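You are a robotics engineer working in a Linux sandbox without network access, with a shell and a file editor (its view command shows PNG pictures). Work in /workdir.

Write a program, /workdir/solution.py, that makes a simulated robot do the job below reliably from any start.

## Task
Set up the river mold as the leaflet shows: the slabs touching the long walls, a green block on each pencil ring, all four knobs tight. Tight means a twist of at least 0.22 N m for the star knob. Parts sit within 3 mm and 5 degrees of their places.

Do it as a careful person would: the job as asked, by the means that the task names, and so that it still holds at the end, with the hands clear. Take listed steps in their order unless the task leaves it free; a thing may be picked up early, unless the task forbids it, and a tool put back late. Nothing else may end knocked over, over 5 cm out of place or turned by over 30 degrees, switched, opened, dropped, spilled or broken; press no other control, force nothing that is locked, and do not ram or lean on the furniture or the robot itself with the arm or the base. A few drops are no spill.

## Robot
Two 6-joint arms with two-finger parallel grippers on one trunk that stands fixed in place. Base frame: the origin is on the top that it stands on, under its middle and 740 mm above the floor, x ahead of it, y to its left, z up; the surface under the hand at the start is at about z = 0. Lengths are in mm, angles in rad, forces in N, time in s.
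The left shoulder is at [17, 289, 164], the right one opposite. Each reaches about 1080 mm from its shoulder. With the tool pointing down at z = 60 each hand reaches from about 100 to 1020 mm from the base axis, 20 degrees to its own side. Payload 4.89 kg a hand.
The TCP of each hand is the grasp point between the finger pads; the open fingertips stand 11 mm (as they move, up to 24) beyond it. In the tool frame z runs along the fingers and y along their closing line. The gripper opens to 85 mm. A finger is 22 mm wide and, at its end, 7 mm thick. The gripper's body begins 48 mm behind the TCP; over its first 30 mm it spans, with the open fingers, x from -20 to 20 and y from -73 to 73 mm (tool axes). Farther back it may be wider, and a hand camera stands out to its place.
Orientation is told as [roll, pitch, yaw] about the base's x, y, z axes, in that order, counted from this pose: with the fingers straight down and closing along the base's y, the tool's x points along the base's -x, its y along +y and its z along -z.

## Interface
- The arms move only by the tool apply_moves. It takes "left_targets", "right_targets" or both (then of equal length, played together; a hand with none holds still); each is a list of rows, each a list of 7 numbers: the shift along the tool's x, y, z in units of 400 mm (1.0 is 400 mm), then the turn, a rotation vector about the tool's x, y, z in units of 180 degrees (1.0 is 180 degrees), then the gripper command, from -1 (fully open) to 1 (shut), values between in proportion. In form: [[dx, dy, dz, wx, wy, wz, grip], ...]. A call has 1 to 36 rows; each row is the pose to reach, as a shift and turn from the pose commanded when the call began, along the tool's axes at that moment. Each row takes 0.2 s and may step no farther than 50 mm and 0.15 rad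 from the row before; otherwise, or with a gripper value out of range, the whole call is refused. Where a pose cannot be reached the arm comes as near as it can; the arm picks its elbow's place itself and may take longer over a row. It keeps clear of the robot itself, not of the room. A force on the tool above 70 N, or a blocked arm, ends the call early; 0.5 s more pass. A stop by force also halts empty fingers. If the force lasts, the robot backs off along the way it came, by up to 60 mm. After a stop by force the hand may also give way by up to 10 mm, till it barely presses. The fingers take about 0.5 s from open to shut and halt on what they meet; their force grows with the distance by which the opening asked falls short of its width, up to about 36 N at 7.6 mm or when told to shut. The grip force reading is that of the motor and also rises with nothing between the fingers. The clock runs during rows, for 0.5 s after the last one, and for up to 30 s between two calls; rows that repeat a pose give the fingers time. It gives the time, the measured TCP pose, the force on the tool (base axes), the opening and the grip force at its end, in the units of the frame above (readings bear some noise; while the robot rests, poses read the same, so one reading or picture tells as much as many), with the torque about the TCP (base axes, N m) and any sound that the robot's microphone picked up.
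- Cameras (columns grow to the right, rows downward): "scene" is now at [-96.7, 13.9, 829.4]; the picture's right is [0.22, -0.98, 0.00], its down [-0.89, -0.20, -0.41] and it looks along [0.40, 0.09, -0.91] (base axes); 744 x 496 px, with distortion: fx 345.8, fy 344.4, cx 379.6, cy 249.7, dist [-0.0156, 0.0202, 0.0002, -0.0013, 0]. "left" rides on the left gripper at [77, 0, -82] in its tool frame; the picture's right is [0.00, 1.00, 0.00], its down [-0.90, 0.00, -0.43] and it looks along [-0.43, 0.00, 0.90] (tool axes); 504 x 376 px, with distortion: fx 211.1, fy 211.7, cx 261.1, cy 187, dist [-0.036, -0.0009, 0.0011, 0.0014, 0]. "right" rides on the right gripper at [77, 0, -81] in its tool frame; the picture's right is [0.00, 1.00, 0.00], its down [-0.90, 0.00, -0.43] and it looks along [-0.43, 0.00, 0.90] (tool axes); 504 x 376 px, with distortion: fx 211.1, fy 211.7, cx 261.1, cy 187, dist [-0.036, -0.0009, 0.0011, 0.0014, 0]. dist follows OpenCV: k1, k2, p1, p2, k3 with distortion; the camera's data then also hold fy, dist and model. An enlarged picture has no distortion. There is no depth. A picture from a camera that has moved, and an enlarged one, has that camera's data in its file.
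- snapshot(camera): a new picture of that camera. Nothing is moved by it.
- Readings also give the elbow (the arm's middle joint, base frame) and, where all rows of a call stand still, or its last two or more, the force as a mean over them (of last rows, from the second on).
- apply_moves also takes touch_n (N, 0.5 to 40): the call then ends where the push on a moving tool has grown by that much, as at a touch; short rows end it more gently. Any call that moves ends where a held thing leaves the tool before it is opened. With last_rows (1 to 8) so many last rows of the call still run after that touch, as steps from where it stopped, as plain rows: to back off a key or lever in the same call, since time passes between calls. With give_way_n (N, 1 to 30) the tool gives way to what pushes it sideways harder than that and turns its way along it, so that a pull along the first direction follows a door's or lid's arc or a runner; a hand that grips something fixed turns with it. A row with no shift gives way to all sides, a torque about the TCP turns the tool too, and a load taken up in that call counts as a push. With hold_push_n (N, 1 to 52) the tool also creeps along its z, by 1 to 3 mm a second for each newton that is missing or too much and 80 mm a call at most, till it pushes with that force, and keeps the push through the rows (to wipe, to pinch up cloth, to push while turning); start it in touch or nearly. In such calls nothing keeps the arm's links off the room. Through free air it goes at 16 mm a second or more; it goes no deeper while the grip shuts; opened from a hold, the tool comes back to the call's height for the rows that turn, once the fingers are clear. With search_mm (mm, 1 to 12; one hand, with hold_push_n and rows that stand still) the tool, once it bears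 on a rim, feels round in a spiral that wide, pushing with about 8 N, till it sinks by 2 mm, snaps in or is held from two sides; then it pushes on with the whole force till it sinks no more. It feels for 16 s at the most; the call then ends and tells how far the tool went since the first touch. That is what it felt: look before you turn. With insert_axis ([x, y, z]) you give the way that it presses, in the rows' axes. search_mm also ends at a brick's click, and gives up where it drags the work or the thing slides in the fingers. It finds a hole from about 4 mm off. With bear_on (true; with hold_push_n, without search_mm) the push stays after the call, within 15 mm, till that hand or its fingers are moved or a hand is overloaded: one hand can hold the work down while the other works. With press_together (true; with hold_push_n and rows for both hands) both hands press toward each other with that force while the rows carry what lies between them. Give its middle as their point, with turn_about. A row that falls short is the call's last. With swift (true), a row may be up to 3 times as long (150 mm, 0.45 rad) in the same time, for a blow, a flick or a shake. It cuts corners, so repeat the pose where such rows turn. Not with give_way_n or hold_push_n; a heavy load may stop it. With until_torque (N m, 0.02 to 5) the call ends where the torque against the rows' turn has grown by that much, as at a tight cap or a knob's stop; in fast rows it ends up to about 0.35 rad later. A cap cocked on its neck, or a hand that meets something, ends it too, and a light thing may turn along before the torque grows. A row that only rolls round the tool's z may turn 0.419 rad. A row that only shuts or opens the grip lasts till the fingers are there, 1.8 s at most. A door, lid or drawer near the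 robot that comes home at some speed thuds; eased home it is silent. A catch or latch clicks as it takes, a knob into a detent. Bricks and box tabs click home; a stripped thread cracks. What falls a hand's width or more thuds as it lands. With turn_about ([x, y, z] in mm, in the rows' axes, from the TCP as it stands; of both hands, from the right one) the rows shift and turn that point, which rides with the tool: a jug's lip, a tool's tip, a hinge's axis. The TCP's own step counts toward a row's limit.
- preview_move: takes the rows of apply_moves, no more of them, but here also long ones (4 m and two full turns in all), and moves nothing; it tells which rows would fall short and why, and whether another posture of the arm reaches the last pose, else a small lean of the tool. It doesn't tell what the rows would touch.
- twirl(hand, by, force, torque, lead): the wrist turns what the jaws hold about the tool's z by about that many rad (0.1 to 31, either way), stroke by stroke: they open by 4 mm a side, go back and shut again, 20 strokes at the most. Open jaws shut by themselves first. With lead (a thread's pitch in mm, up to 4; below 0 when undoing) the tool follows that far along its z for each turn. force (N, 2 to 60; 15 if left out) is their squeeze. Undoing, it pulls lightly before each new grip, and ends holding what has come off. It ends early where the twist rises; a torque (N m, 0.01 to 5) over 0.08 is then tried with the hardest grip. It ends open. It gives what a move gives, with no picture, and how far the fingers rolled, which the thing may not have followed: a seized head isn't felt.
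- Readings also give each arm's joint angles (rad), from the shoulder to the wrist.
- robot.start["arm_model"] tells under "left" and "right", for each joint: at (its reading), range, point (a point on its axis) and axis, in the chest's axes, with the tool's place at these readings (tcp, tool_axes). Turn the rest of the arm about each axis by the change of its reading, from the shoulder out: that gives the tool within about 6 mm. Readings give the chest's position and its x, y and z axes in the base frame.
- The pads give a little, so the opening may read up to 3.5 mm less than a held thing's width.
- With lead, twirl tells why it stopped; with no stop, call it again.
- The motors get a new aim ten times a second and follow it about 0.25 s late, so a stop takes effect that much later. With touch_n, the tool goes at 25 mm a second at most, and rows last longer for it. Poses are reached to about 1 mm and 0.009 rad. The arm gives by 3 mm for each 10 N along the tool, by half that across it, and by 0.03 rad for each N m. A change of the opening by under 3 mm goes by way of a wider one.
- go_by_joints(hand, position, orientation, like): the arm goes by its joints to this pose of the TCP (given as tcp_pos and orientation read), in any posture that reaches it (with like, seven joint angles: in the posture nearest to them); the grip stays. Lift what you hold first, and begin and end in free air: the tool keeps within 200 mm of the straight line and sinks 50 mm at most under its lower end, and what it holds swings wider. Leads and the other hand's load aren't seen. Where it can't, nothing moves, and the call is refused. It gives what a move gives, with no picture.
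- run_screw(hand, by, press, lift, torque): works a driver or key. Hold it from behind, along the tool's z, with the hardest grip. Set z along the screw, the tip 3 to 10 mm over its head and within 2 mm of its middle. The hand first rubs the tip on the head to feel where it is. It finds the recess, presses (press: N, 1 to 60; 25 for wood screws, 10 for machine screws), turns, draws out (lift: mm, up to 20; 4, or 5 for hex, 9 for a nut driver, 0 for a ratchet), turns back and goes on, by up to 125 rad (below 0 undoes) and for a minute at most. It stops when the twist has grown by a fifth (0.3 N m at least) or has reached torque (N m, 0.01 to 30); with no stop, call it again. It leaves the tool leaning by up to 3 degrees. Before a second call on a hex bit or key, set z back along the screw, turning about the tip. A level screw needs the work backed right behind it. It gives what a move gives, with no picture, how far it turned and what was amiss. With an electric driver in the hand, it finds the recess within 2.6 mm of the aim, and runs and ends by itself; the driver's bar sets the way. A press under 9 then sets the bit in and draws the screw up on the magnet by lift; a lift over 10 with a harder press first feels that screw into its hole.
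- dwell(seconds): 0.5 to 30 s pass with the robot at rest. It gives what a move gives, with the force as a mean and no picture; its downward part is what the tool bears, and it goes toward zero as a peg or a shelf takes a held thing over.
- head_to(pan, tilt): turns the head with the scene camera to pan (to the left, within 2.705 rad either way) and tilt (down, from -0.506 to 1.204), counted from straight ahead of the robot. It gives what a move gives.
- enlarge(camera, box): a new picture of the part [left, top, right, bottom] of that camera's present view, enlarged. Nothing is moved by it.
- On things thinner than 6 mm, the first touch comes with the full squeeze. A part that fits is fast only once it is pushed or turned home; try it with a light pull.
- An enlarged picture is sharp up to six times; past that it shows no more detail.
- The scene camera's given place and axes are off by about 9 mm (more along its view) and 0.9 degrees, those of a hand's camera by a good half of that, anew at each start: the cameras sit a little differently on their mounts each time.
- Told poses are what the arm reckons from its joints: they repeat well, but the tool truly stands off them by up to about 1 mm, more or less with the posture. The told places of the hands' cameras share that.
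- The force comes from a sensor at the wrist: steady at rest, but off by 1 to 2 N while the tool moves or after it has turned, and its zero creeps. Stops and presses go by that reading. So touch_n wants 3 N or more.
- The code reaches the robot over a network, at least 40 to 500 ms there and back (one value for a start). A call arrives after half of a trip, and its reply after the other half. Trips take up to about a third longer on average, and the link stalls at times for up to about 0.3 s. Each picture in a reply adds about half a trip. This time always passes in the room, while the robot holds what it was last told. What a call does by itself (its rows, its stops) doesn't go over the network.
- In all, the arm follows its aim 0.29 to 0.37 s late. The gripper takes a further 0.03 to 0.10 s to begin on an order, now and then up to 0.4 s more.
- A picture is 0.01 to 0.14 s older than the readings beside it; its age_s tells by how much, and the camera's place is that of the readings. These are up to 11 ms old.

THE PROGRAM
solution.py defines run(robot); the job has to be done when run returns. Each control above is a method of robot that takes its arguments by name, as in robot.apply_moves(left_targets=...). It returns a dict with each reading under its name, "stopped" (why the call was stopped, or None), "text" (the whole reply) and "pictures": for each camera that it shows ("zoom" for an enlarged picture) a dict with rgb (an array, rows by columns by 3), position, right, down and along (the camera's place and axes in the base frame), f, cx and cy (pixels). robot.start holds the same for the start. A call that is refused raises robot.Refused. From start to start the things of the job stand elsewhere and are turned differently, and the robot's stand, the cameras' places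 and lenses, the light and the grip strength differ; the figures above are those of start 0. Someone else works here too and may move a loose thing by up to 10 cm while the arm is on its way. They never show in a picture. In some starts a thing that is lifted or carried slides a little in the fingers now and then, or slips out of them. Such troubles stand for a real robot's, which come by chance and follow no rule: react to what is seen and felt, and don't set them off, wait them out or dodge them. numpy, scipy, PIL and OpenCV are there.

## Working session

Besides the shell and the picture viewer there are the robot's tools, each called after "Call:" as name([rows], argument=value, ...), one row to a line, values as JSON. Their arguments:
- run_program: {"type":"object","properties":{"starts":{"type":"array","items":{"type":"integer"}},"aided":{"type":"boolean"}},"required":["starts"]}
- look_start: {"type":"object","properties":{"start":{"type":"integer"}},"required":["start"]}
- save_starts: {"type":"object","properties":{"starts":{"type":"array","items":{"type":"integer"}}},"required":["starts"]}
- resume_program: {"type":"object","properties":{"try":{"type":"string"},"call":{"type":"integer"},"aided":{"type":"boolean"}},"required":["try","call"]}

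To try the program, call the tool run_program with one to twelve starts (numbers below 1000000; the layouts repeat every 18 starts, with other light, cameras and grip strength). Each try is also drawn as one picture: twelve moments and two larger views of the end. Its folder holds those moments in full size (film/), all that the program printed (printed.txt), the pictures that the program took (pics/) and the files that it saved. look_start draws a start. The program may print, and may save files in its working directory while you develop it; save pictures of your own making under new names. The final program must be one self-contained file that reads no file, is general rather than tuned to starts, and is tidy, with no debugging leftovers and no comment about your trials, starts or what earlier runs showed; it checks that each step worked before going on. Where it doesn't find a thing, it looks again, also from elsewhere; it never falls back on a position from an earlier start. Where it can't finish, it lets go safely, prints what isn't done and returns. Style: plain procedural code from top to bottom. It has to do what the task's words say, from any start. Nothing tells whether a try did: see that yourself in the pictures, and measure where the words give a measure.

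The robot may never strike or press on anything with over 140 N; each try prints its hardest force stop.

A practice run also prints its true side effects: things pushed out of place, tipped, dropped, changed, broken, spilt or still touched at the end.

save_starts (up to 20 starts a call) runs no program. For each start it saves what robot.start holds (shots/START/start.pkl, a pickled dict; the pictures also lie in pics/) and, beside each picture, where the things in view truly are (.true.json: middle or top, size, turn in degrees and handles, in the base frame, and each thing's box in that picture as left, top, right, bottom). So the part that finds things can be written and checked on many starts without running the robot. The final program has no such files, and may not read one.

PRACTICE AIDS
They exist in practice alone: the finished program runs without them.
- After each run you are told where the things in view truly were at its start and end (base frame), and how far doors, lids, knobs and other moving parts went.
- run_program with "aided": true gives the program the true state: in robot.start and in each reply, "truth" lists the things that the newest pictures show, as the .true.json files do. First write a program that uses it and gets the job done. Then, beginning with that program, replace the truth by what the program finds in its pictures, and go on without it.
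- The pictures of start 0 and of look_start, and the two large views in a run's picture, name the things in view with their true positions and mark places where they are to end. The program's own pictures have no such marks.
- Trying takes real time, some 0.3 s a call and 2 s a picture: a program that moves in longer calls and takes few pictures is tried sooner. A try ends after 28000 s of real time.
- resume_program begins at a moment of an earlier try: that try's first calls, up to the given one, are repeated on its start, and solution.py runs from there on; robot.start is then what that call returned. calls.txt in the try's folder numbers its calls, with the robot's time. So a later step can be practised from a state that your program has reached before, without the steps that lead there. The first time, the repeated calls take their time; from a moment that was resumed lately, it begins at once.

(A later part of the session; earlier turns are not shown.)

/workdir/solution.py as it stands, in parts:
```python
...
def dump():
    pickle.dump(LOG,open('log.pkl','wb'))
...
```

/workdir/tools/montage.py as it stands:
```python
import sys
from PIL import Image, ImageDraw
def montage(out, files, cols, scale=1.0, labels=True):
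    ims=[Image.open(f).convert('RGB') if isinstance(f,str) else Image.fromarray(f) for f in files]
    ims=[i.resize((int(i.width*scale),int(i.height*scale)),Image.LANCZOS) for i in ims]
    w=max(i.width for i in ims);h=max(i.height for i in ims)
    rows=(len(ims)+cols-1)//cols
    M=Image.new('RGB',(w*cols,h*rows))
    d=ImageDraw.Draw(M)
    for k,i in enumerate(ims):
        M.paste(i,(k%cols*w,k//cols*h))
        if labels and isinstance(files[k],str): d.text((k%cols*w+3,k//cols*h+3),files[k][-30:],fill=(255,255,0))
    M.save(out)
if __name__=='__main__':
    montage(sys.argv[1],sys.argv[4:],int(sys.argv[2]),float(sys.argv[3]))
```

View /workdir/tmp/m1.png

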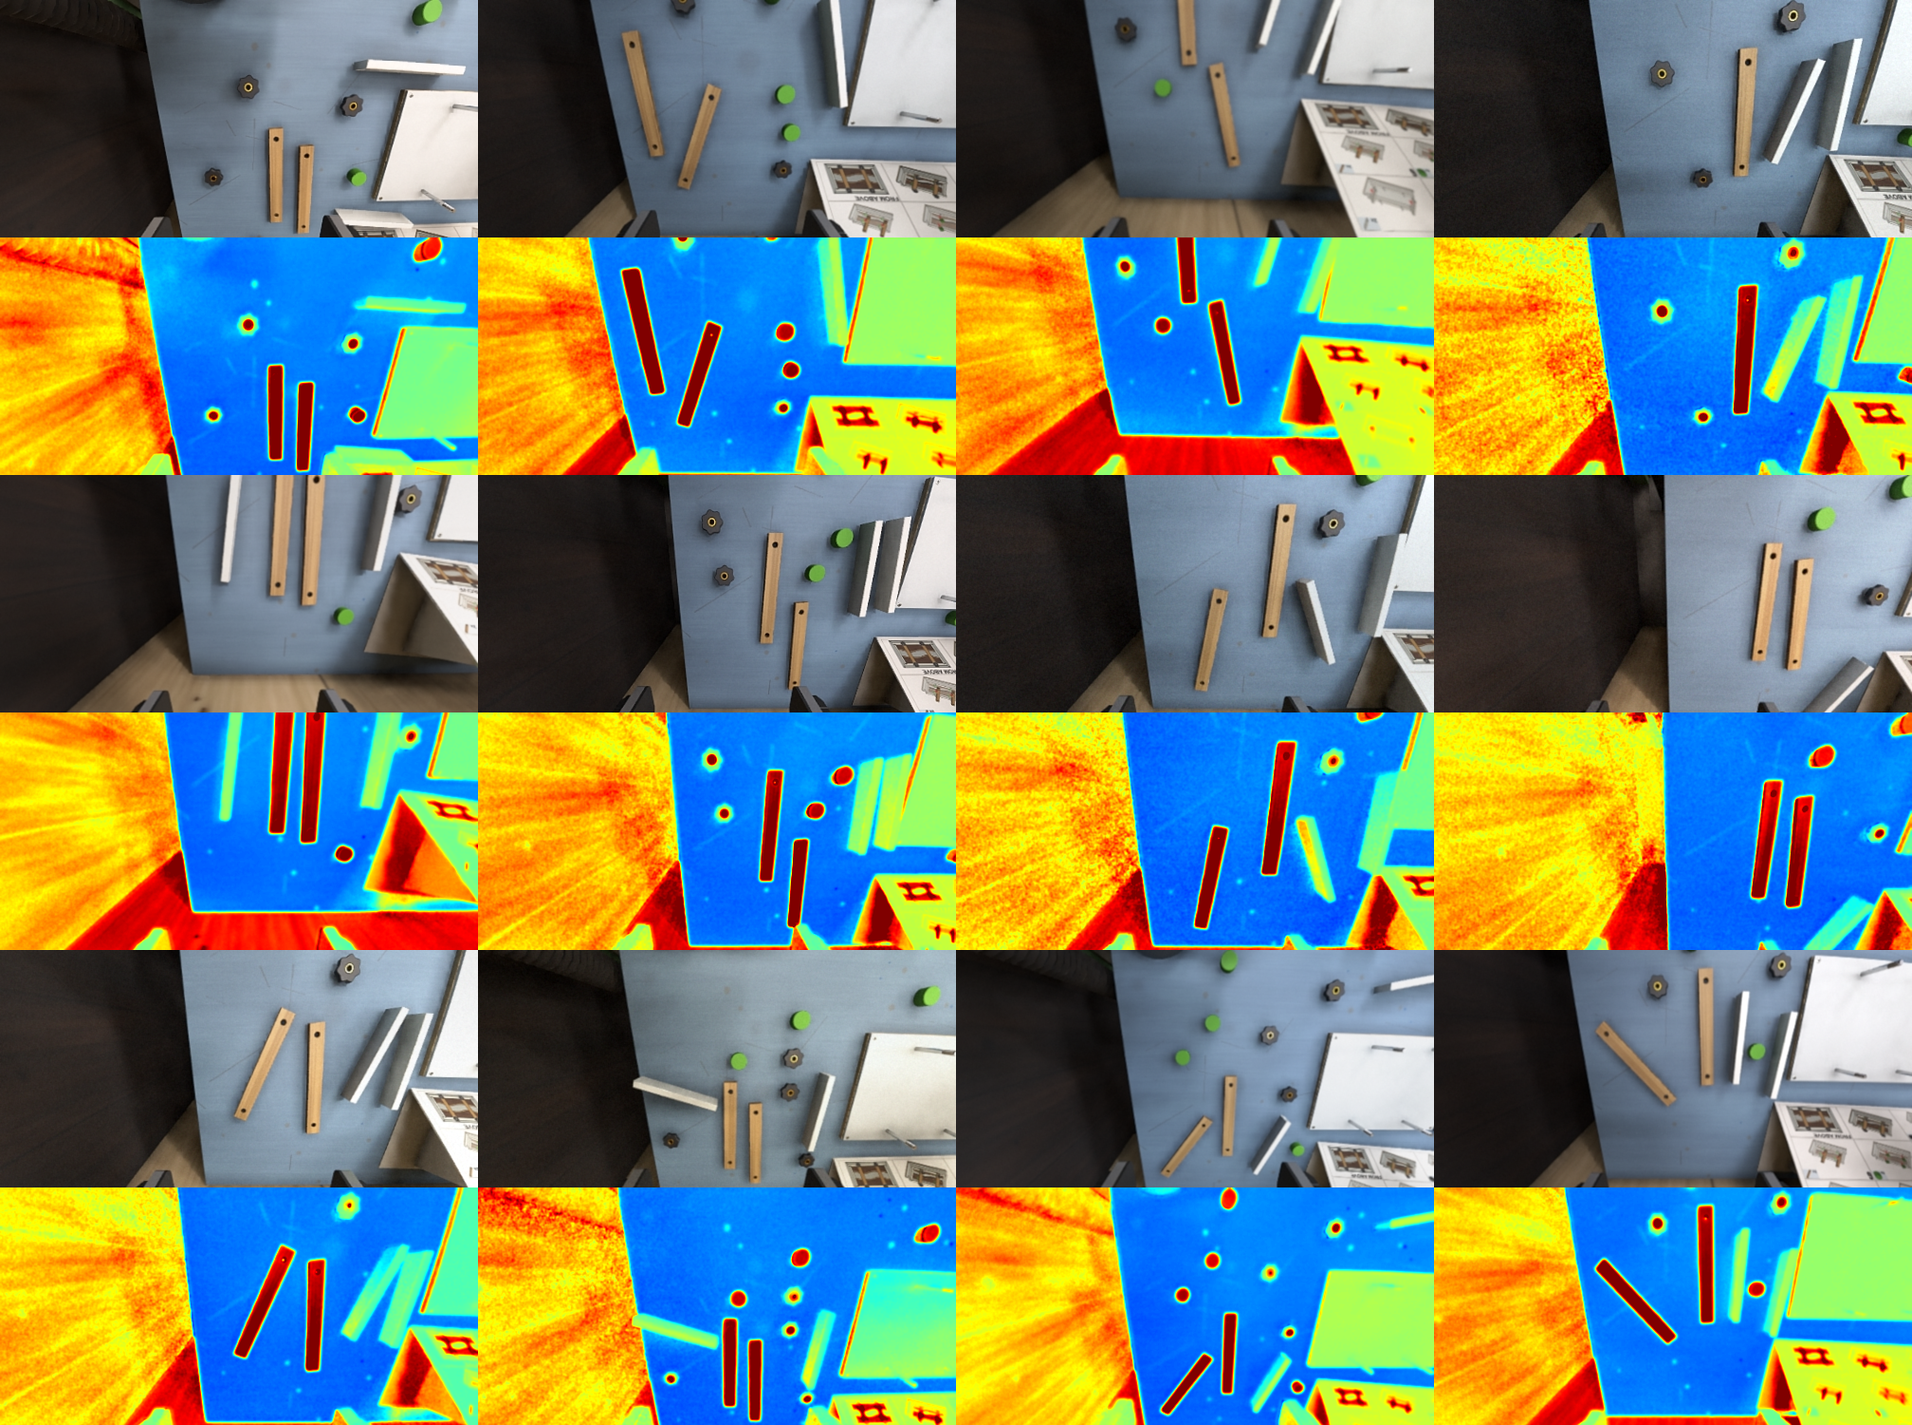

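```bash
cd /workdir; mkdir -p src; cat > src/a_base.py <<'E'
"""Sets up the river mold: long walls, short walls, slabs, blocks, clamp bars and star knobs.

Lengths are in mm and angles in rad. A pose is (x, y, z, roll, pitch, yaw). A hand's frame has
z up along the wrist, y along the closing line and the camera towards -x. A part's frame has its
origin in the middle of its underside and x along its length.
"""
from types import SimpleNamespace

import cv2
import numpy as np
from numpy.linalg import inv, norm
from scipy import ndimage
from scipy.interpolate import CubicSpline
from scipy.optimize import least_squares
from scipy.spatial.transform import Rotation

job = SimpleNamespace()  # all that is known about the robot and the bench; filled by begin()


class Trouble(Exception):
    """A step did not work."""


# ---------------------------------------------------------------- geometry

def frame(pose):
    pose = np.asarray(pose, float)
    matrix = np.zeros(pose.shape[:-1] + (4, 4))
    matrix[..., :3, :3] = Rotation.from_euler("xyz", pose[..., 3:]).as_matrix()
    matrix[..., :3, 3] = pose[..., :3]
    matrix[..., 3, 3] = 1
    return matrix


def pose_of(matrix):
    return np.r_[matrix[:3, 3], Rotation.from_matrix(matrix[:3, :3]).as_euler("xyz")]


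def shift(x=0.0, y=0.0, z=0.0, roll=0.0, pitch=0.0, yaw=0.0):
    return frame([x, y, z, roll, pitch, yaw])


def raised(pose, by):
    return pose + np.array([0, 0, by, 0, 0, 0])


def transform(matrix, points):
    return np.asarray(points, float) @ np.swapaxes(matrix[..., :3, :3], -1, -2) + matrix[..., None, :3, 3]


def wrap(angle, period=2 * np.pi):
    return (angle + period / 2) % period - period / 2


def at_height(points, z):
    return np.c_[points, np.full(len(points), float(z))]


def grid(*axes):
    return np.stack(np.meshgrid(*axes, indexing="ij"), -1).reshape(-1, len(axes)).astype(float)


def rectangle(length, width):
    return np.array([(-1, -1), (1, -1), (1, 1), (-1, 1)]) * (length / 2, width / 2)


def circle(radius, centre=(0, 0), corners=56):
    angles = np.arange(corners) * 2 * np.pi / corners
    return np.c_[radius * np.cos(angles), radius * np.sin(angles)] + centre


def along_outline(outline, count):
    """Evenly spaced points of an anticlockwise outline, and its outward normals there."""
    sides = np.roll(outline, -1, 0) - outline
    lengths = norm(sides, axis=1)
    ends = np.cumsum(lengths)
    way = (np.arange(count) + 0.5) * ends[-1] / count
    k = np.searchsorted(ends, way)
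    ahead = sides[k] / lengths[k, None]
    return outline[k] + ahead * (way - ends[k] + lengths[k])[:, None], ahead[:, ::-1] * (1, -1)


# ---------------------------------------------------------------- the kit

PLATE_TOP, STUD_TOP, WALL_TOP = 18.0, 93.5, 62.0
STUDS = grid([-70, 70], [-85, 85])
GROOVE_X = 136.0
RINGS = [(-70, 9.5), (70, 9.5)]
LIVE_EDGE = CubicSpline(np.linspace(-128, 128, 21), [
    -13.0, -14.0, -17.2, -21.7, -26.7, -30.4, -31.7, -30.5, -27.3, -23.0, -19.0,
    -16.3, -15.3, -15.3, -15.9, -16.7, -17.7, -19.1, -21.3, -24.3, -27.2])
LOBE = 2 * np.pi / 7
LIGHT, WARM, GREEN = (1, 0, 0), (1, 0, -1), (-0.3, 1, -0.7)  # colour mixes in which edges show


def edge(outline, z, count, mix, look="falls", foot=None):
    """An edge to find in pictures. Outwards the colour mix 'falls', 'rises' or 'changes', or the
    edge is a 'line'. With foot, the edge moves down to that height where the side shows."""
    points, normals = along_outline(outline, count)
    return SimpleNamespace(points=at_height(points, z), normals=at_height(normals, 0),
                           mix=np.float32(mix), look=look, foot=foot)


def make_kit():
    """The shapes. period is the turn after which one looks the same; it is gripped at grip_x,
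    across its width, with the fingertips bite below its top."""
    def kind(name, outline, height, colour, period, edges, width=0, grip_x=0, grip_y=0, bite=0):
        return name, SimpleNamespace(name=name, outline=outline, height=height, colour=colour,
                                     period=period, edges=edges, length=np.ptp(outline[:, 0]),
                                     width=width, grip_x=grip_x, grip_y=grip_y, bite=bite)

    groove = np.array([(-6.5, -10), (-6.5, -5), (6.5, -5), (6.5, -10)])
    wall = np.vstack([(-150, -10), groove - (GROOVE_X, 0), groove + (GROOVE_X, 0), rectangle(300, 20)[1:]])
    xs = np.linspace(-129, 129, 65)
    slab = np.vstack([np.c_[xs, LIVE_EDGE(xs)], (129, 31.5), (-129, 31.5)])
    star = circle(17.1 + 1.9 * np.cos(np.arange(42) * np.pi / 3), corners=42)
    plate, short, bar = rectangle(327.2, 217.3), rectangle(159, 12), rectangle(208, 26)
    return dict([
        kind("plate", plate, PLATE_TOP, "white", np.pi, [edge(plate, PLATE_TOP, 200, LIGHT)]),
        kind("long wall", wall, 44, "white", 2 * np.pi,
             [edge(wall, 43, 220, LIGHT)]
             + [edge(circle(4.5, (x, 0)), 43, 24, LIGHT, "rises") for x in (-70, 70)],
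             width=20, bite=20),
        kind("short wall", short, 44, "white", np.pi, [edge(short, 43, 228, LIGHT)], width=12, bite=18),
        kind("slab", slab, 20, "wood", 2 * np.pi,
             [edge(slab, 20, 200, WARM, foot=0)]
             + [edge(circle(16.8, ring), 20, 48, (0, 0, 1), "line") for ring in RINGS],
             width=47, grip_x=28, grip_y=8, bite=12),
        kind("bar", bar, 14, "wood", np.pi,
             [edge(bar, 13, 200, WARM, foot=1)]
             + [edge(circle(4.5, (x, 0)), 13, 24, LIGHT, "changes") for x in (-85, 85)],
             width=26, bite=10),
        kind("block", circle(15), 24, "green", 0, [edge(circle(15), 23, 60, GREEN, foot=1)],
             width=30, bite=16),
        kind("knob", star, 19, "black", LOBE,
             [edge(star, 18, 84, LIGHT, "changes"), edge(circle(6.2), 19, 48, WARM)],
             width=36, grip_y=0.9, bite=13)])


KIT = make_kit()
COUNTS = {"long wall": 2, "short wall": 2, "slab": 2, "block": 4, "bar": 2, "knob": 4}  # leaflet's order
SHEET = rectangle(297, 420) + (148.5, 0)  # the leaflet, from the middle of its foot
SHEET_PITCH = -1.10


E
cat > src/b_motion.py <<'E'
# ---------------------------------------------------------------- the robot's shape and free space

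HANDS = ("left", "right")
OTHER = {"left": "right", "right": "left"}
PARK = {"left": np.array([400.0, 480, 300, 0, 0, 0]), "right": np.array([480.0, -320, 300, 0, 0, 0])}
MAST = [((0, 0, 0), (0, 0, 40), 55), ((-90, 0, 88), (52, 0, 88), 34), ((0, 0, 100), (-150, 0, 830), 30),
        ((-110, -40, 850), (-110, 40, 850), 60)]  # capsules: two ends and a radius


def finger_reach(gap):
    """How far the fingertips stand beyond the TCP at this opening."""
    return np.sqrt(57.15 ** 2 - (gap / 2 - 5.5) ** 2) - 33.2


def gripper_points(gap):
    """Points all over the fingers, the gripper's body and the camera, in the hand's frame."""
    tip, half = -finger_reach(gap), gap / 2
    one_side = [(-11, 11, half, half + 7, tip, tip + 6, 6),
                (-11, 11, half, half + 13, tip + 6, tip + 41, 8),
                (-14, 14, half, half + 31, tip + 44, tip + 56, 9),
                (-19, 19, half / 2, half + 14, tip + 44, 50, 10),
                (-10, 10, half + 20, 50 + 0.55 * half, 42, 60, 11),
                (-10, 10, 40, 63 + 0.25 * half, 60, 96, 12)]
    middle = [(-16, 16, -30, 30, 50, 78, 11), (-36, 56, -38, 38, 85, 125, 20), (-104, -62, -15, 15, 78, 120, 11)]

    def points(boxes):
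        return np.vstack([grid(*[np.linspace(box[k], box[k + 1], int(np.ceil((box[k + 1] - box[k]) / box[6])) + 1)
                                 for k in (0, 2, 4)]) for box in boxes])

    return np.vstack([points(one_side), points(one_side) * (1, -1, 1), points(middle)])


def arm_links(hand, poses):
    """The arm's links as capsules from its foot outwards, and whether its joints allow each pose."""
    side, base, hands = (1 if hand == "left" else -1), job.base[hand], frame(poses)
    up = hands[:, :3, 2]
    wrist = hands[:, :3, 3] + 242 * up
    away = norm((wrist - base)[:, :2], axis=1)
    heading = np.arctan2(*(wrist - base).T[1::-1]) + side * np.arcsin(134 / np.maximum(away, 134))
    ahead = np.c_[np.cos(heading), np.sin(heading), 0 * heading]
    inward = side * np.cross(ahead, (0, 0, 1))
    link = side * np.cross(up, inward)
    bent = norm(link, axis=1)
    link /= np.maximum(bent, 1e-6)[:, None]
    knuckle = wrist - 100 * link
    out, high = ((knuckle - base) * ahead).sum(1), knuckle[:, 2] - base[2]
    span = np.hypot(out, high)
    lean = np.arctan2(out, high) - np.arccos(np.clip((425 ** 2 + span ** 2 - 392 ** 2) / (850 * span), -1, 1))
    elbow = base + 425 * (np.sin(lean)[:, None] * ahead + np.outer(np.cos(lean), (0, 0, 1)))
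    twist = np.arccos(np.clip((link * hands[:, :3, 0]).sum(1), -1, 1))
    allowed = (away > 170) & (span > 135) & (span < 800) & (twist < 2.95) & (bent > 0.4) & (abs(lean) < 1.5)
    base = base + 0 * wrist
    return [(base * (1, 1, 0), base, 70), (base, base + 150 * inward, 64),
            (base + 138 * inward, elbow + 138 * inward, 54), (elbow + 150 * inward, elbow, 64),
            (elbow + 7 * inward, knuckle - 127 * inward, 42), (knuckle - 140 * inward, knuckle, 44),
            (knuckle - 15 * link, wrist, 44), (wrist + 15 * up, wrist - 110 * up, 42)], allowed


def spheres(capsules, count):
    centres = np.concatenate([np.linspace(np.atleast_2d(a), np.atleast_2d(b), count, axis=1)
                              for a, b, _ in capsules], axis=1)
    return centres, np.repeat([radius for _, _, radius in capsules], count)


def gap_to_capsules(points, radii, capsules):
    gaps = []
    for a, b, radius in capsules:
        offset, axis = points - np.atleast_2d(a)[:, None], np.atleast_2d(np.subtract(b, a))[:, None]
        part = np.clip((offset * axis).sum(2) / (axis * axis).sum(2), 0, 1)
        gaps.append((norm(offset - part[..., None] * axis, axis=2) - radii).min(1) - radius)
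    return np.min(gaps, axis=0)


def gap_to_room(points, radii):
    """Walls stand close behind the bench and to its right, and a door's fittings by its near right corner."""
    (near, right), (far, _) = job.bench
    x, y = points[..., 0], points[..., 1]
    fittings = np.hypot(np.maximum(x - near - 280, 0), np.maximum(y - right + 15, 0))
    return (np.minimum(np.minimum(far - x, y - right + 125), fittings) - radii).min(1)


def gap_to_leaflet(points, radii):
    x, y, z = np.moveaxis(transform(inv(job.leaflet), points), -1, 0)
    front = x * np.sin(SHEET_PITCH) + z * np.cos(SHEET_PITCH)
    return (np.max([front, -x, abs(y) - 210, z - 268], axis=0) - radii).min(1)


def obstacles(without=None):
    """For each height of things on the bench, a map of the distance to them (1 mm cells)."""
    solids = [(job.plate, KIT["plate"].outline, PLATE_TOP)] + [(job.plate, circle(4, s), STUD_TOP) for s in STUDS]
    solids += [(p.frame, p.kind.outline, p.frame[2, 3] + p.kind.height)
               for p in job.loose + job.placed if p is not without]
    maps = {}
    for place, outline, top in solids:
        cells = transform(place, at_height(outline, 0))[:, :2] - job.bench[0]
        free = maps.setdefault(round(top), np.ones(np.int32(job.bench[1] - job.bench[0])[::-1], np.uint8))
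        cv2.fillPoly(free, [np.int32(cells * 16)], 0, shift=4)
    return {top: cv2.distanceTransform(free, cv2.DIST_L2, 5) for top, free in maps.items()}


def gap_to_things(points, maps):
    column, row = np.moveaxis(np.int32(np.clip(points[..., :2] + 0.5, job.bench[0], job.bench[1] - 1.5)
                                       - job.bench[0]), -1, 0)
    return np.min([np.hypot(distance[row, column], np.maximum(points[..., 2] - top, 0)).min(1)
                   for top, distance in maps.items()], axis=0)


def clearance(hand, poses, gap, maps, load=None):
    """The free room round arm, gripper and load at each pose; 0 or less where it can't be taken."""
    poses = np.atleast_2d(poses)
    links, allowed = arm_links(hand, poses)
    other = frame(job.aim[OTHER[hand]])
    rest = MAST + arm_links(OTHER[hand], job.aim[OTHER[hand]][None])[0]
    rest.append((*transform(other, [(0, 0, 40), (-20, 0, 80)]), 90))
    centres, radii = spheres(links[1:], 7)
    room = np.min([gap_to_capsules(centres, radii, rest) - 8, gap_to_room(centres, radii),
                   gap_to_capsules(centres[:, 28:], radii[28:], links[:3]) - 5,
                   gap_to_leaflet(centres, radii) - 10, (centres[:, 28:, 2] - radii[28:]).min(1) - STUD_TOP], axis=0)
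    room[~allowed] = -100
    body = gripper_points(gap)
    if load is not None:
        rim = along_outline(load.kind.outline, 90)[0]
        body = np.vstack([body] + [transform(load.held, at_height(rim, z)) for z in (0, load.kind.height)])
    k = np.flatnonzero(room > -30)
    if len(k):
        points = transform(frame(poses[k]), body)
        own = [(a[k], b[k], radius) for a, b, radius in links[:5]]
        room[k] = np.min([room[k], gap_to_things(points, maps), gap_to_leaflet(points, 0) - 4,
                          gap_to_room(points, 0), gap_to_capsules(points[:, ::5], 0, rest + own) - 12,
                          np.where(points[..., 2].min(1) < 1.5, 0, 100)], axis=0)
    return room


# ---------------------------------------------------------------- moving

TOOL = shift(pitch=np.pi)  # the tool's axes in the hand's frame


def measured(hand):
    return np.r_[job.reply[hand + "_tcp_pos"] - job.bias[hand], job.reply[hand + "_orientation"]]


def opening(hand):
    return job.reply[hand + "_grip_width"]


def resync(hand):
    """Takes the measured pose as the commanded one, as the robot does after a stop."""
    pose = measured(hand)
    pose[5] = job.aim[hand][5] + wrap(pose[5] - job.aim[hand][5])
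    job.aim[hand] = pose


def line(start, goal, step=42.0):
    count = max(norm((goal - start)[:3]) / step, abs(goal - start)[3:].sum() / 0.14, 1)
    return list(np.linspace(start, goal, int(np.ceil(count)) + 1)[1:])


def rows_for(hand, path):
    steps = inv(frame(job.aim[hand]) @ TOOL) @ frame(path) @ TOOL
    grip = np.clip(1 - (job.gap[hand] - 0.5) / 42.4, -1, 1)
    turns = Rotation.from_matrix(steps[:, :3, :3]).as_rotvec() / np.pi
    return np.c_[steps[:, :3, 3] / 400, turns, np.full(len(path), grip)].tolist()


def play(hand, path, **options):
    """Takes the hand through these poses. Tells whether it got to the last without a stop."""
    while path:
        turned = np.cumsum(abs(np.diff([job.aim[hand]] + path, axis=0))[:, 3:].sum(1))
        count = min(36, int((turned < 3.0).sum()))
        now, path = path[:count], path[count:]
        job.reply = job.robot.apply_moves(**{hand + "_targets": rows_for(hand, now)}, **options)
        job.aim[hand] = now[-1].copy()
        miss = pose_of(inv(frame(now[-1])) @ frame(measured(hand)))
        if job.reply["stopped"] or norm(miss[:3]) > 5 or norm(miss[3:]) > 0.05:
            job.aim[hand] = min(now, key=lambda pose: norm((frame(pose) - frame(measured(hand))) * (99, 99, 99, 1)))
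            resync(hand)
            return False
    return True


def straight(hand, goal, step=42.0, rest=0, **options):
    goal = np.array(goal, float)
    goal[5] = job.aim[hand][5] + wrap(goal[5] - job.aim[hand][5])
    return play(hand, line(job.aim[hand], goal, step) + [goal] * rest, **options)


def set_gap(hand, gap):
    job.gap[hand] = gap
    play(hand, [job.aim[hand]] * 3)


def routes(hand, goal):
    """Ways to the goal as lists of corners: direct and low ones first, then detours."""
    start = job.aim[hand]
    turn = wrap(goal[5] - start[5])
    ends = [np.r_[goal[:5], start[5] + t] for t in (turn, turn - np.copysign(2 * np.pi, turn))]
    top = max(start[2], goal[2])
    for end in ends:
        yield [end]
        for height in top + np.array([0, 30, 70, 130]):
            yield [raised(start, height - start[2]), raised(end, height - end[2]), end]
    chance = np.random.default_rng(0)
    for k in range(150):
        end, height = ends[k % 2], top + chance.uniform(0, 40 + k)
        via = start + (end - start) * chance.choice([0, 0.5, 1], 6)
        via[:3] = *(via[:2] + chance.uniform(0.2, 1) * ((350, 0) - via[:2]) + chance.normal(0, 50, 2)), height
        yield [raised(start, (height - start[2]) * chance.choice([0, 1])), via,
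               raised(end, (height - end[2]) * chance.choice([0, 1])), end]


def travel(hand, goal, gap=None):
    """Moves through free air to the goal, clear of all that is known, and comes to rest there."""
    load, maps = job.load[hand], obstacles()
    wide = load.kind.width if load else max(job.gap[hand], gap or 0)
    ends = clearance(hand, [job.aim[hand], goal], wide, maps, load)
    if ends[1] <= 0:
        raise Trouble(f"no room for the {hand} hand at {np.round(goal[:3])}")
    for corners in routes(hand, goal):
        legs = [(a, b) for a, b in zip([job.aim[hand]] + corners, corners) if norm(b - a) > 1e-6]
        if not legs:
            return
        fine = [pose for a, b in legs for pose in np.linspace(a, b, 3 * len(line(a, b)) + 1)[1:]]
        if not arm_links(hand, np.array(fine))[1][2:].all():
            continue
        if clearance(hand, fine, wide, maps, load).min() < min(10, ends.min() - 0.7):
            continue
        job.gap[hand] = job.gap[hand] if gap is None else gap
        if not play(hand, [pose for a, b in legs for pose in line(a, b) + [b]] + [corners[-1]] * 2):
            raise Trouble(f"the {hand} hand stopped on its way: {job.reply['stopped']}")
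        return
    raise Trouble(f"no way for the {hand} hand to {np.round(goal[:3])}")


def park(hand):
    if norm((job.aim[hand] - PARK[hand])[:3]) > 5:
        travel(hand, PARK[hand])


E
cat > src/c_vision.py <<'E'
# ---------------------------------------------------------------- pictures

MOUNT = np.array([[0, 0.90259, 0.43051, -76.9], [1, 0, 0, 0], [0, 0.43051, -0.90259, 82], [0, 0, 0, 1]])


def camera_frame(shot):
    return shot.told @ frame(job.fix[shot.camera])


def to_pixels(shot, points_in_camera):
    depth = np.maximum(points_in_camera[..., 2:], 1.0)
    return points_in_camera[..., :2] / depth * shot.f + shot.centre


def project(shot, points):
    return to_pixels(shot, transform(inv(camera_frame(shot)), points))


def sample(image, pixels):
    """The nearest pixels' values; beyond the picture, those of its border."""
    return image[np.int32(np.clip(pixels[..., 1] + 0.5, 0, image.shape[0] - 1)),
                 np.int32(np.clip(pixels[..., 0] + 0.5, 0, image.shape[1] - 1))]


def robot_mask(shot):
    """Where the robot itself fills the picture."""
    capsules = MAST[:3] + [link for hand in HANDS for link in arm_links(hand, job.aim[hand][None])[0]]
    centres, radii = spheres(capsules, 16)
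    centres, radii = centres[0], radii + 8.0
    for hand in HANDS:
        points = gripper_points(opening(hand))
        points = points[points[:, 2] < 75] if hand == shot.camera else points
        centres = np.vstack([centres, transform(frame(job.aim[hand]), points)])
        radii = np.r_[radii, np.full(len(points), 5.0 if hand == shot.camera else 16.0)]
    centres = transform(inv(camera_frame(shot)), centres)
    rows, columns = shot.rgb.shape[:2]
    rays = at_height((grid(np.arange(1.5, rows, 4), np.arange(1.5, columns, 4))[:, ::-1] - shot.centre) / shot.f, 1)
    tangent = np.sqrt(np.maximum(norm(centres, axis=1) ** 2 - radii ** 2, 1))
    hits = np.float32(rays / norm(rays, axis=1)[:, None]) @ np.float32(centres / tangent[:, None]).T
    hidden = np.uint8(hits.max(1) > 1).reshape(len(np.arange(1.5, rows, 4)), -1)
    return cv2.resize(cv2.morphologyEx(hidden, cv2.MORPH_CLOSE, np.ones((3, 3))), (columns, rows)) > 0


def look(camera, at=None, zoom=1.0):
    """A picture without distortion; with at, enlarged about that point."""
    if at is None:
        picture = job.robot.snapshot(camera=camera)["pictures"][camera]
    else:
        lens = job.lens[camera]
        size = np.array(lens["rgb"].shape[1::-1])
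        x, y, z = transform(inv(frame(job.aim[camera]) @ MOUNT @ frame(job.fix[camera])), [at])[0]
        middle = np.clip(np.array([x, y]) / z * lens["f"] + (lens["cx"], lens["cy"]),
                         size / zoom / 2, size - size / zoom / 2)
        box = np.r_[middle - size / zoom / 2, middle + size / zoom / 2]
        picture = job.robot.enlarge(camera=camera, box=[int(v) for v in box])["pictures"]["zoom"]
    told = np.eye(4)
    told[:3, :3] = Rotation.from_matrix(np.c_[picture["right"], picture["down"], picture["along"]]).as_matrix()
    told[:3, 3] = picture["position"]
    f, border = picture["f"], 24
    lens = np.array([[f, 0, picture["cx"]], [0, picture.get("fy", f), picture["cy"]], [0, 0, 1]])
    ideal = np.array([[f, 0, picture["cx"] + border], [0, f, picture["cy"] + border], [0, 0, 1]])
    rows, columns = picture["rgb"].shape[:2]
    u, v = cv2.initUndistortRectifyMap(lens, np.array(picture.get("dist", [0] * 5), float), None, ideal,
                                       (columns + 2 * border, rows + 2 * border), cv2.CV_32F)
    rgb = cv2.remap(np.float32(picture["rgb"]), u, v, cv2.INTER_CUBIC, borderMode=cv2.BORDER_REPLICATE)
    shot = SimpleNamespace(camera=camera, rgb=np.maximum(rgb, 0), f=f, centre=ideal[:2, 2], told=told)
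    if camera in HANDS:  # the camera's place tells the hand's pose more finely than the readings do
        pose = pose_of(told @ inv(MOUNT))
        pose[5] = job.aim[camera][5] + wrap(pose[5] - job.aim[camera][5])
        job.bias[camera] += 0.3 * (measured(camera) - pose)[:3]
        job.aim[camera] = pose
    shot.seen = (u > 1) & (u < columns - 2) & (v > 1) & (v < rows - 2) & ~robot_mask(shot)
    return shot


def colours(shot):
    """How much each pixel looks like each material (0 to 1), judged against the bench's blue."""
    def ramp(value, low, high):
        return np.clip((value - low) / (high - low), 0, 1)

    logs = np.log(cv2.GaussianBlur(shot.rgb, (0, 0), 0.8) + 8)
    if shot.camera not in job.blue:
        pixels = project(shot, at_height(grid(*np.linspace(*job.bench, 60).T), 0))
        values = sample(logs, pixels)[sample(shot.seen, pixels)]
        warmth = values[:, 0] - values[:, 2]
        job.blue[shot.camera] = np.median(values[warmth < np.percentile(warmth, 15) + 0.08], axis=0)
    red, green, blue = np.moveaxis(logs - job.blue[shot.camera], -1, 0)
    warm, leafy = red - blue, ramp(green - (red + blue) / 2, 0.2, 0.35)
    bench = np.float32(ramp(warm, 0.17, 0.09) * ramp(red, -0.8, -0.5) * ramp(red, 0.5, 0.35) * (1 - leafy))
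    weight = bench * shot.seen + np.float32(1e-3)
    light = red - cv2.blur(np.float32(red) * bench * shot.seen, (121, 121)) / cv2.blur(weight, (121, 121))
    wood = ramp(warm, 0.42, 0.56) * (1 - leafy)
    plain = (1 - wood) * (1 - leafy)
    return {"bench": bench, "wood": wood, "green": leafy,
            "white": plain * (1 - bench) * ramp(light, 0.1, 0.5),
            "paper": ramp(warm, 0.62, 0.5) * (1 - bench) * ramp(red, 0.0, 0.3),
            "black": plain * np.maximum(1 - bench, ramp(light, -0.3, -0.5)) * ramp(light, 0.45, 0.2)}


def silhouette(shot, points, grow=2):
    mask = np.zeros(shot.seen.shape, np.uint8)
    points = transform(inv(camera_frame(shot)), points)
    pixels = to_pixels(shot, points[points[:, 2] > 10])
    if len(pixels) > 2:
        hull = cv2.convexHull(np.int32(np.round(pixels)))
        cv2.fillConvexPoly(mask, hull, 1)
        cv2.polylines(mask, [hull], True, 1, 2 * grow)
    return mask > 0


def body_of(kind, place):
    rim = np.vstack([kind.outline, along_outline(kind.outline, 30)[0]])
    return transform(place, np.vstack([at_height(rim, 0), at_height(rim, kind.height)]))


# ---------------------------------------------------------------- finding shapes in pictures

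def search_outline(shot, likeness, seen, outline, margin, positions, turns):
    """For each position, the turn at which the colour best fills the outline and ends at it, and a score."""
    rim, normals = along_outline(outline, 40)
    inside, outside = np.float32(likeness * seen), np.float32(np.where(seen, likeness, 0.3))
    to_camera = inv(camera_frame(shot))
    middles = np.float32(transform(to_camera, positions))[:, None]
    scores = []
    for turn in turns:
        inner, outer = (np.float32(at_height(rim + side * margin * normals, 0) @ (to_camera @ turn)[:3, :3].T)
                        for side in (-1, 1))
        scores.append(sample(inside, to_pixels(shot, middles + inner)).mean(1)
                      - sample(outside, to_pixels(shot, middles + outer)).mean(1))
    return np.argmax(scores, axis=0), np.max(scores, axis=0)


def trace_edge(shot, feature, in_camera, reach):
    """Looks for an edge within reach (mm) of where it is expected. Gives the model's points that
    are in view, the pixels found for them, the edge's normals there and which were clear."""
    points = feature.points.copy()
    if feature.foot is not None:
        points[((inv(in_camera)[:3, 3] - points) * feature.normals).sum(1) > 0, 2] = feature.foot
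    pixels, ahead, outward = (to_pixels(shot, transform(in_camera, points + step))
                              for step in (0, np.cross((0, 0, 1), feature.normals), feature.normals))
    normals = (ahead - pixels)[:, ::-1] * (1, -1)
    normals /= np.maximum(norm(normals, axis=1), 1e-9)[:, None]
    normals *= np.sign(((outward - pixels) * normals).sum(1))[:, None]
    wide = np.clip(reach * shot.f / np.maximum(transform(in_camera, points)[:, 2], 40), 1.5, 40)[:, None]
    keep = sample(shot.seen, pixels + 3 * normals) & sample(shot.seen, pixels - 3 * normals)
    points, pixels, normals, wide = points[keep], pixels[keep], normals[keep], wide[keep]
    if not keep.any():
        return points, pixels, normals, np.zeros(0, bool)
    steps = np.arange(-wide.max() - 3, wide.max() + 3, 0.25)
    across = pixels[:, None] + steps[:, None] * normals[:, None]
    image = cv2.GaussianBlur(shot.rgb @ feature.mix, (0, 0), 0.7)
    profile = ndimage.map_coordinates(image, [across[..., 1], across[..., 0]], order=1, mode="nearest")
    slope = 4 * ndimage.gaussian_filter1d(profile, 2.5, axis=1, order=1)
    answer = {"falls": -slope, "rises": slope, "changes": abs(slope),
              "line": -12 * ndimage.gaussian_filter1d(slope, 3, axis=1, order=1)}[feature.look]
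    peaks = (answer >= np.roll(answer, 1, 1)) & (answer > np.roll(answer, -1, 1)) & (abs(steps) < wide)
    best = np.argmax(answer * peaks * (1 - 0.5 * (steps / wide) ** 2), axis=1)
    rows = np.arange(len(best))
    before, top, after = (answer[rows, (best + k) % len(steps)] for k in (-1, 0, 1))
    offset = steps[best] + 0.125 * np.clip((after - before) / np.maximum(2 * top - before - after, 1e-6), -1, 1)
    return points, pixels + offset[:, None] * normals, normals, peaks[rows, best] & (top > 2.5)


def fit_edges(shots, edges, in_camera, spread, reaches):
    """Finds the numbers x, each about 0 +- spread, at which in_camera(x, shot) lays the edges onto
    the pictures. Gives x and the share of the edges in view that agree."""
    spread = np.array(spread, float)
    x = np.zeros(len(spread))

    def misses(scaled):
        return np.concatenate([((to_pixels(shot, transform(in_camera(scaled * spread, shot), points)) - pixels)
                                * normals).sum(1)[clear] for shot, (points, pixels, normals, clear) in traces])

    for reach in reaches:
        traces = [(shot, [np.concatenate(parts) for parts in zip(*[
            trace_edge(shot, feature, in_camera(x * spread, shot), reach) for feature in edges])]) for shot in shots]
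        if len(misses(x)) < 12:
            return x * spread, 0.0
        for _ in range(3):
            scale = max(0.4, 1.5 * np.percentile(abs(misses(x)), 70))
            weight = 1 / np.sqrt(scale ** 2 + misses(x) ** 2)
            x = least_squares(lambda y: np.r_[misses(y) * weight, y], x, method="lm", max_nfev=40).x
    return x * spread, (abs(misses(x)) < 1.3).sum() / sum(len(trace[3]) for _, trace in traces)


def fit_on_bench(shot, kind, place, reaches=(5, 3, 1.5)):
    """Refines the place of something that stands level."""
    start = inv(camera_frame(shot)) @ place
    x, share = fit_edges([shot], kind.edges, lambda x, _: start @ shift(x[0], x[1], yaw=x[2]), (5, 5, 0.2), reaches)
    return place @ shift(x[0], x[1], yaw=x[2]), share


def candidates(shot, likeness, seen, kind, step=3.0):
    """Places on the bench where the picture may show this kind of thing, the likeliest first."""
    (near, right), (far, left) = job.bench
    cells = at_height(grid(np.arange(near, far, step), np.arange(right, left, step)), kind.height)
    filled = cv2.dilate(np.uint8(likeness * seen > 0.5), np.ones((3, 3)))
    cells = cells[sample(filled, project(shot, cells + (10 * (kind.name == "knob"), 0, 0))) > 0]
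    if not len(cells):
        return
    turns = [shift(yaw=yaw) for yaw in np.arange(0, kind.period + 1e-6, 14 / kind.length)]
    margin = min(4.5, np.ptp(kind.outline[:, 1]) / 3)
    best, scores = search_outline(shot, likeness, seen, kind.outline, margin, cells, turns)
    while scores.max() > 0.4:
        k = np.argmax(scores)
        yield shift(*cells[k, :2]) @ turns[best[k]], scores[k]
        along, across, _ = abs(transform(turns[best[k]].T, cells - cells[k])).T
        scores[(along < kind.length / 2 + 8) & (across < np.ptp(kind.outline[:, 1]) / 2 + 8)] = 0


def find_bench(shot):
    cells = grid(np.arange(-200, 1000, 2.0), np.arange(-800, 1000, 2.0))
    pixels = project(shot, at_height(cells, 0))
    blue = sample(colours(shot)["bench"] * shot.seen, pixels).reshape(600, -1) > 0.5
    blue = cv2.morphologyEx(np.uint8(blue), cv2.MORPH_OPEN, np.ones((15, 15)))
    xs, ys = np.flatnonzero(blue.sum(1) > 40), np.flatnonzero(blue.sum(0) > 40)
    if len(xs) < 200 or len(ys) < 200:
        raise Trouble("the bench isn't in view")
    job.bench = cells.reshape(600, -1, 2)[[xs[0], xs[-1]], [ys[0], ys[-1]]]


def find_plate(shot):
    for place, _ in candidates(shot, colours(shot)["white"], shot.seen, KIT["plate"], 5.0):
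        place, share = fit_on_bench(shot, KIT["plate"], place, (8, 5))
        if share > 0.5:
            job.plate = place
            return
    raise Trouble("the mold's plate isn't in view")


def find_leaflet(shot):
    """The leaflet leans behind the plate, facing the robot."""
    feet = grid(np.arange(job.plate[0, 3] + 100, job.bench[1, 0] - 100, 3),
                np.arange(job.bench[0, 1] + 200, job.bench[1, 1] - 200, 4), [0])
    yaws = np.arange(-0.3, 0.3, 0.02)
    best, scores = search_outline(shot, colours(shot)["paper"], shot.seen, SHEET, 4, feet,
                                  [shift(pitch=SHEET_PITCH, yaw=yaw) for yaw in yaws])
    if scores.max() < 0.3:
        raise Trouble("the leaflet isn't in view")
    job.leaflet = shift(*feet[np.argmax(scores)], yaw=yaws[best[np.argmax(scores)]])


def calibrate(hand):
    """Sees the plate from four sides, which tells its place and how the camera sits on the hand."""
    park(OTHER[hand])
    shots = []
    for yaw in np.radians([-80, 0, 85, 165]) * (1 if hand == "right" else -1):
        travel(hand, np.r_[job.plate[:2, 3] - 35 * np.array([np.cos(yaw), np.sin(yaw)]), 190, 0, 0, yaw], 85)
        shots.append(look(hand))
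    plate = job.plate

    def in_camera(x, shot):
        return inv(shot.told @ frame(x[:6])) @ plate @ frame(x[6:])

    x, share = fit_edges(shots, KIT["plate"].edges, in_camera,
                         [5, 5, 5, 0.01, 0.01, 0.01, 20, 20, 0.01, 0.001, 0.001, 0.03], (30, 15, 6, 3, 2))
    if share < 0.7:
        raise Trouble(f"the {hand} camera doesn't make out the plate")
    job.fix[hand], job.plate = x[:6], plate @ shift(x[6], x[7], yaw=x[11])
    job.plate_for[hand] = job.plate
    return shots


def calibrate_scene(shot):
    job.fix["scene"], _ = fit_edges([shot], KIT["plate"].edges, lambda x, _: inv(shot.told @ frame(x)) @ job.plate,
                                    [6, 6, 10, 0.015, 0.015, 0.015], (30, 15, 6, 4))


E
cat > src/e_begin.py <<'E'
def begin(robot):
    start = robot.start
    vars(job).clear()
    vars(job).update(
        robot=robot, reply=start, lens=start["pictures"], loose=[], placed=[], blue={}, plate_for={},
        fix={camera: np.zeros(6) for camera in HANDS + ("scene",)}, load=dict.fromkeys(HANDS),
        bias={hand: np.zeros(3) for hand in HANDS}, gap=dict.fromkeys(HANDS, 85.0),
        base={hand: np.add(start["arm_model"][hand]["point"][0], start["chest position"]) for hand in HANDS})
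    job.aim = {hand: measured(hand) for hand in HANDS}
    job.bench = np.array([job.base["right"][:2], job.base["left"][:2] + (400, 0)])  # until it is seen


def get_bearings():
    for hand in HANDS:
        straight(hand, raised(job.aim[hand], max(0, 320 - job.aim[hand][2])))
        straight(hand, raised(PARK[hand], 20), rest=2)
    shot = look("scene")
    find_bench(shot)
    find_plate(shot)
    find_leaflet(shot)
    for hand in ("right", "left"):
        calibrate(hand)
    calibrate_scene(shot)
    find_bench(shot)
    find_leaflet(shot)


E
cat > tools/dev.py <<'E'

# ---- development hooks
import pickle, time, copy, traceback
np.set_printoptions(suppress=True, precision=2, linewidth=200)
LOG = []; DEV = SimpleNamespace(tag='', truth=[], calls=0)
class Rec:
    def __init__(s, r): s.r = r; s.start = r.start
    def __getattr__(s, n):
        def f(**k):
            r = getattr(s.r, n)(**k); DEV.calls += 1
            if 'truth' in r: DEV.truth = r['truth']
            extra = [l for l in r['text'].split('\n') if not l.startswith(('left_', 'right_', 'chest', 'head', 'clock', 'taken', 'left joints', 'right joints'))]
            if extra and n not in ('snapshot', 'enlarge'): print('   [%d %s t=%s]' % (DEV.calls, n, r.get('clock')), ' | '.join(extra)[:330])
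            return r
        return f
def state():
    return copy.deepcopy({k: v for k, v in vars(job).items() if k not in ('robot', 'lens', 'reply')} | {'reply': {k: v for k, v in job.reply.items() if k not in ('pictures', 'truth')}}, {id(k): k for k in KIT.values()})
_look = look
def look(camera, *a, **k):
    aim = job.aim[camera].copy() if camera in HANDS else None
    s = _look(camera, *a, **k)
    c = copy.copy(s); c.rgb = np.uint8(np.clip(s.rgb + .5, 0, 255))
    LOG.append(dict(shot=c, job=state(), truth=DEV.truth, tag=DEV.tag, call=DEV.calls, by=[f.name for f in traceback.extract_stack()[-5:-1]], drift=None if aim is None else job.aim[camera] - aim))
    return s
def pp(T):
    p = pose_of(T) if np.ndim(T) == 2 else np.array(T); return np.r_[p[:3], np.degrees(p[3:])]
_run = run
def run(robot):
    t0 = time.time(); c0 = time.process_time()
    try: _run(Rec(robot))
    finally:
        pickle.dump(LOG, open('log.pkl', 'wb'))
        print('real', round(time.time() - t0), 'cpu', round(time.process_time() - c0), 'pictures', len(LOG)); print(' ' * 2500)
E
cat > tools/collect.py <<'E'
NAMES={'walnut slab':'slab','long wall':'long wall','short wall':'short wall','clamp bar':'bar','hold-down block':'block','star knob':'knob'}
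def from_truth(t):
    k=KIT[NAMES[t['name']]]
    return SimpleNamespace(kind=k,frame=shift(t['centre'][0],t['centre'][1],yaw=np.radians(t['yaw']+(90 if k.name in('short wall','bar') else 0))))
def absorb():
    for t in DEV.truth:
        if t['name'] in NAMES and t['foot_top_z'][0]<3:
            p=from_truth(t)
            same=[q for q in job.loose if q.kind is p.kind]
            near=min(same,key=lambda q:norm(q.frame[:2,3]-p.frame[:2,3]),default=None)
            d=norm(near.frame[:2,3]-p.frame[:2,3]) if near else 999
            if d<15: near.frame=p.frame
            elif len(same)<COUNTS[p.kind.name]: job.loose.append(p)
            else:
                c=[q for q in same if all(norm(q.frame[:2,3]-np.array(u['centre'][:2]))>5 for u in DEV.truth)]
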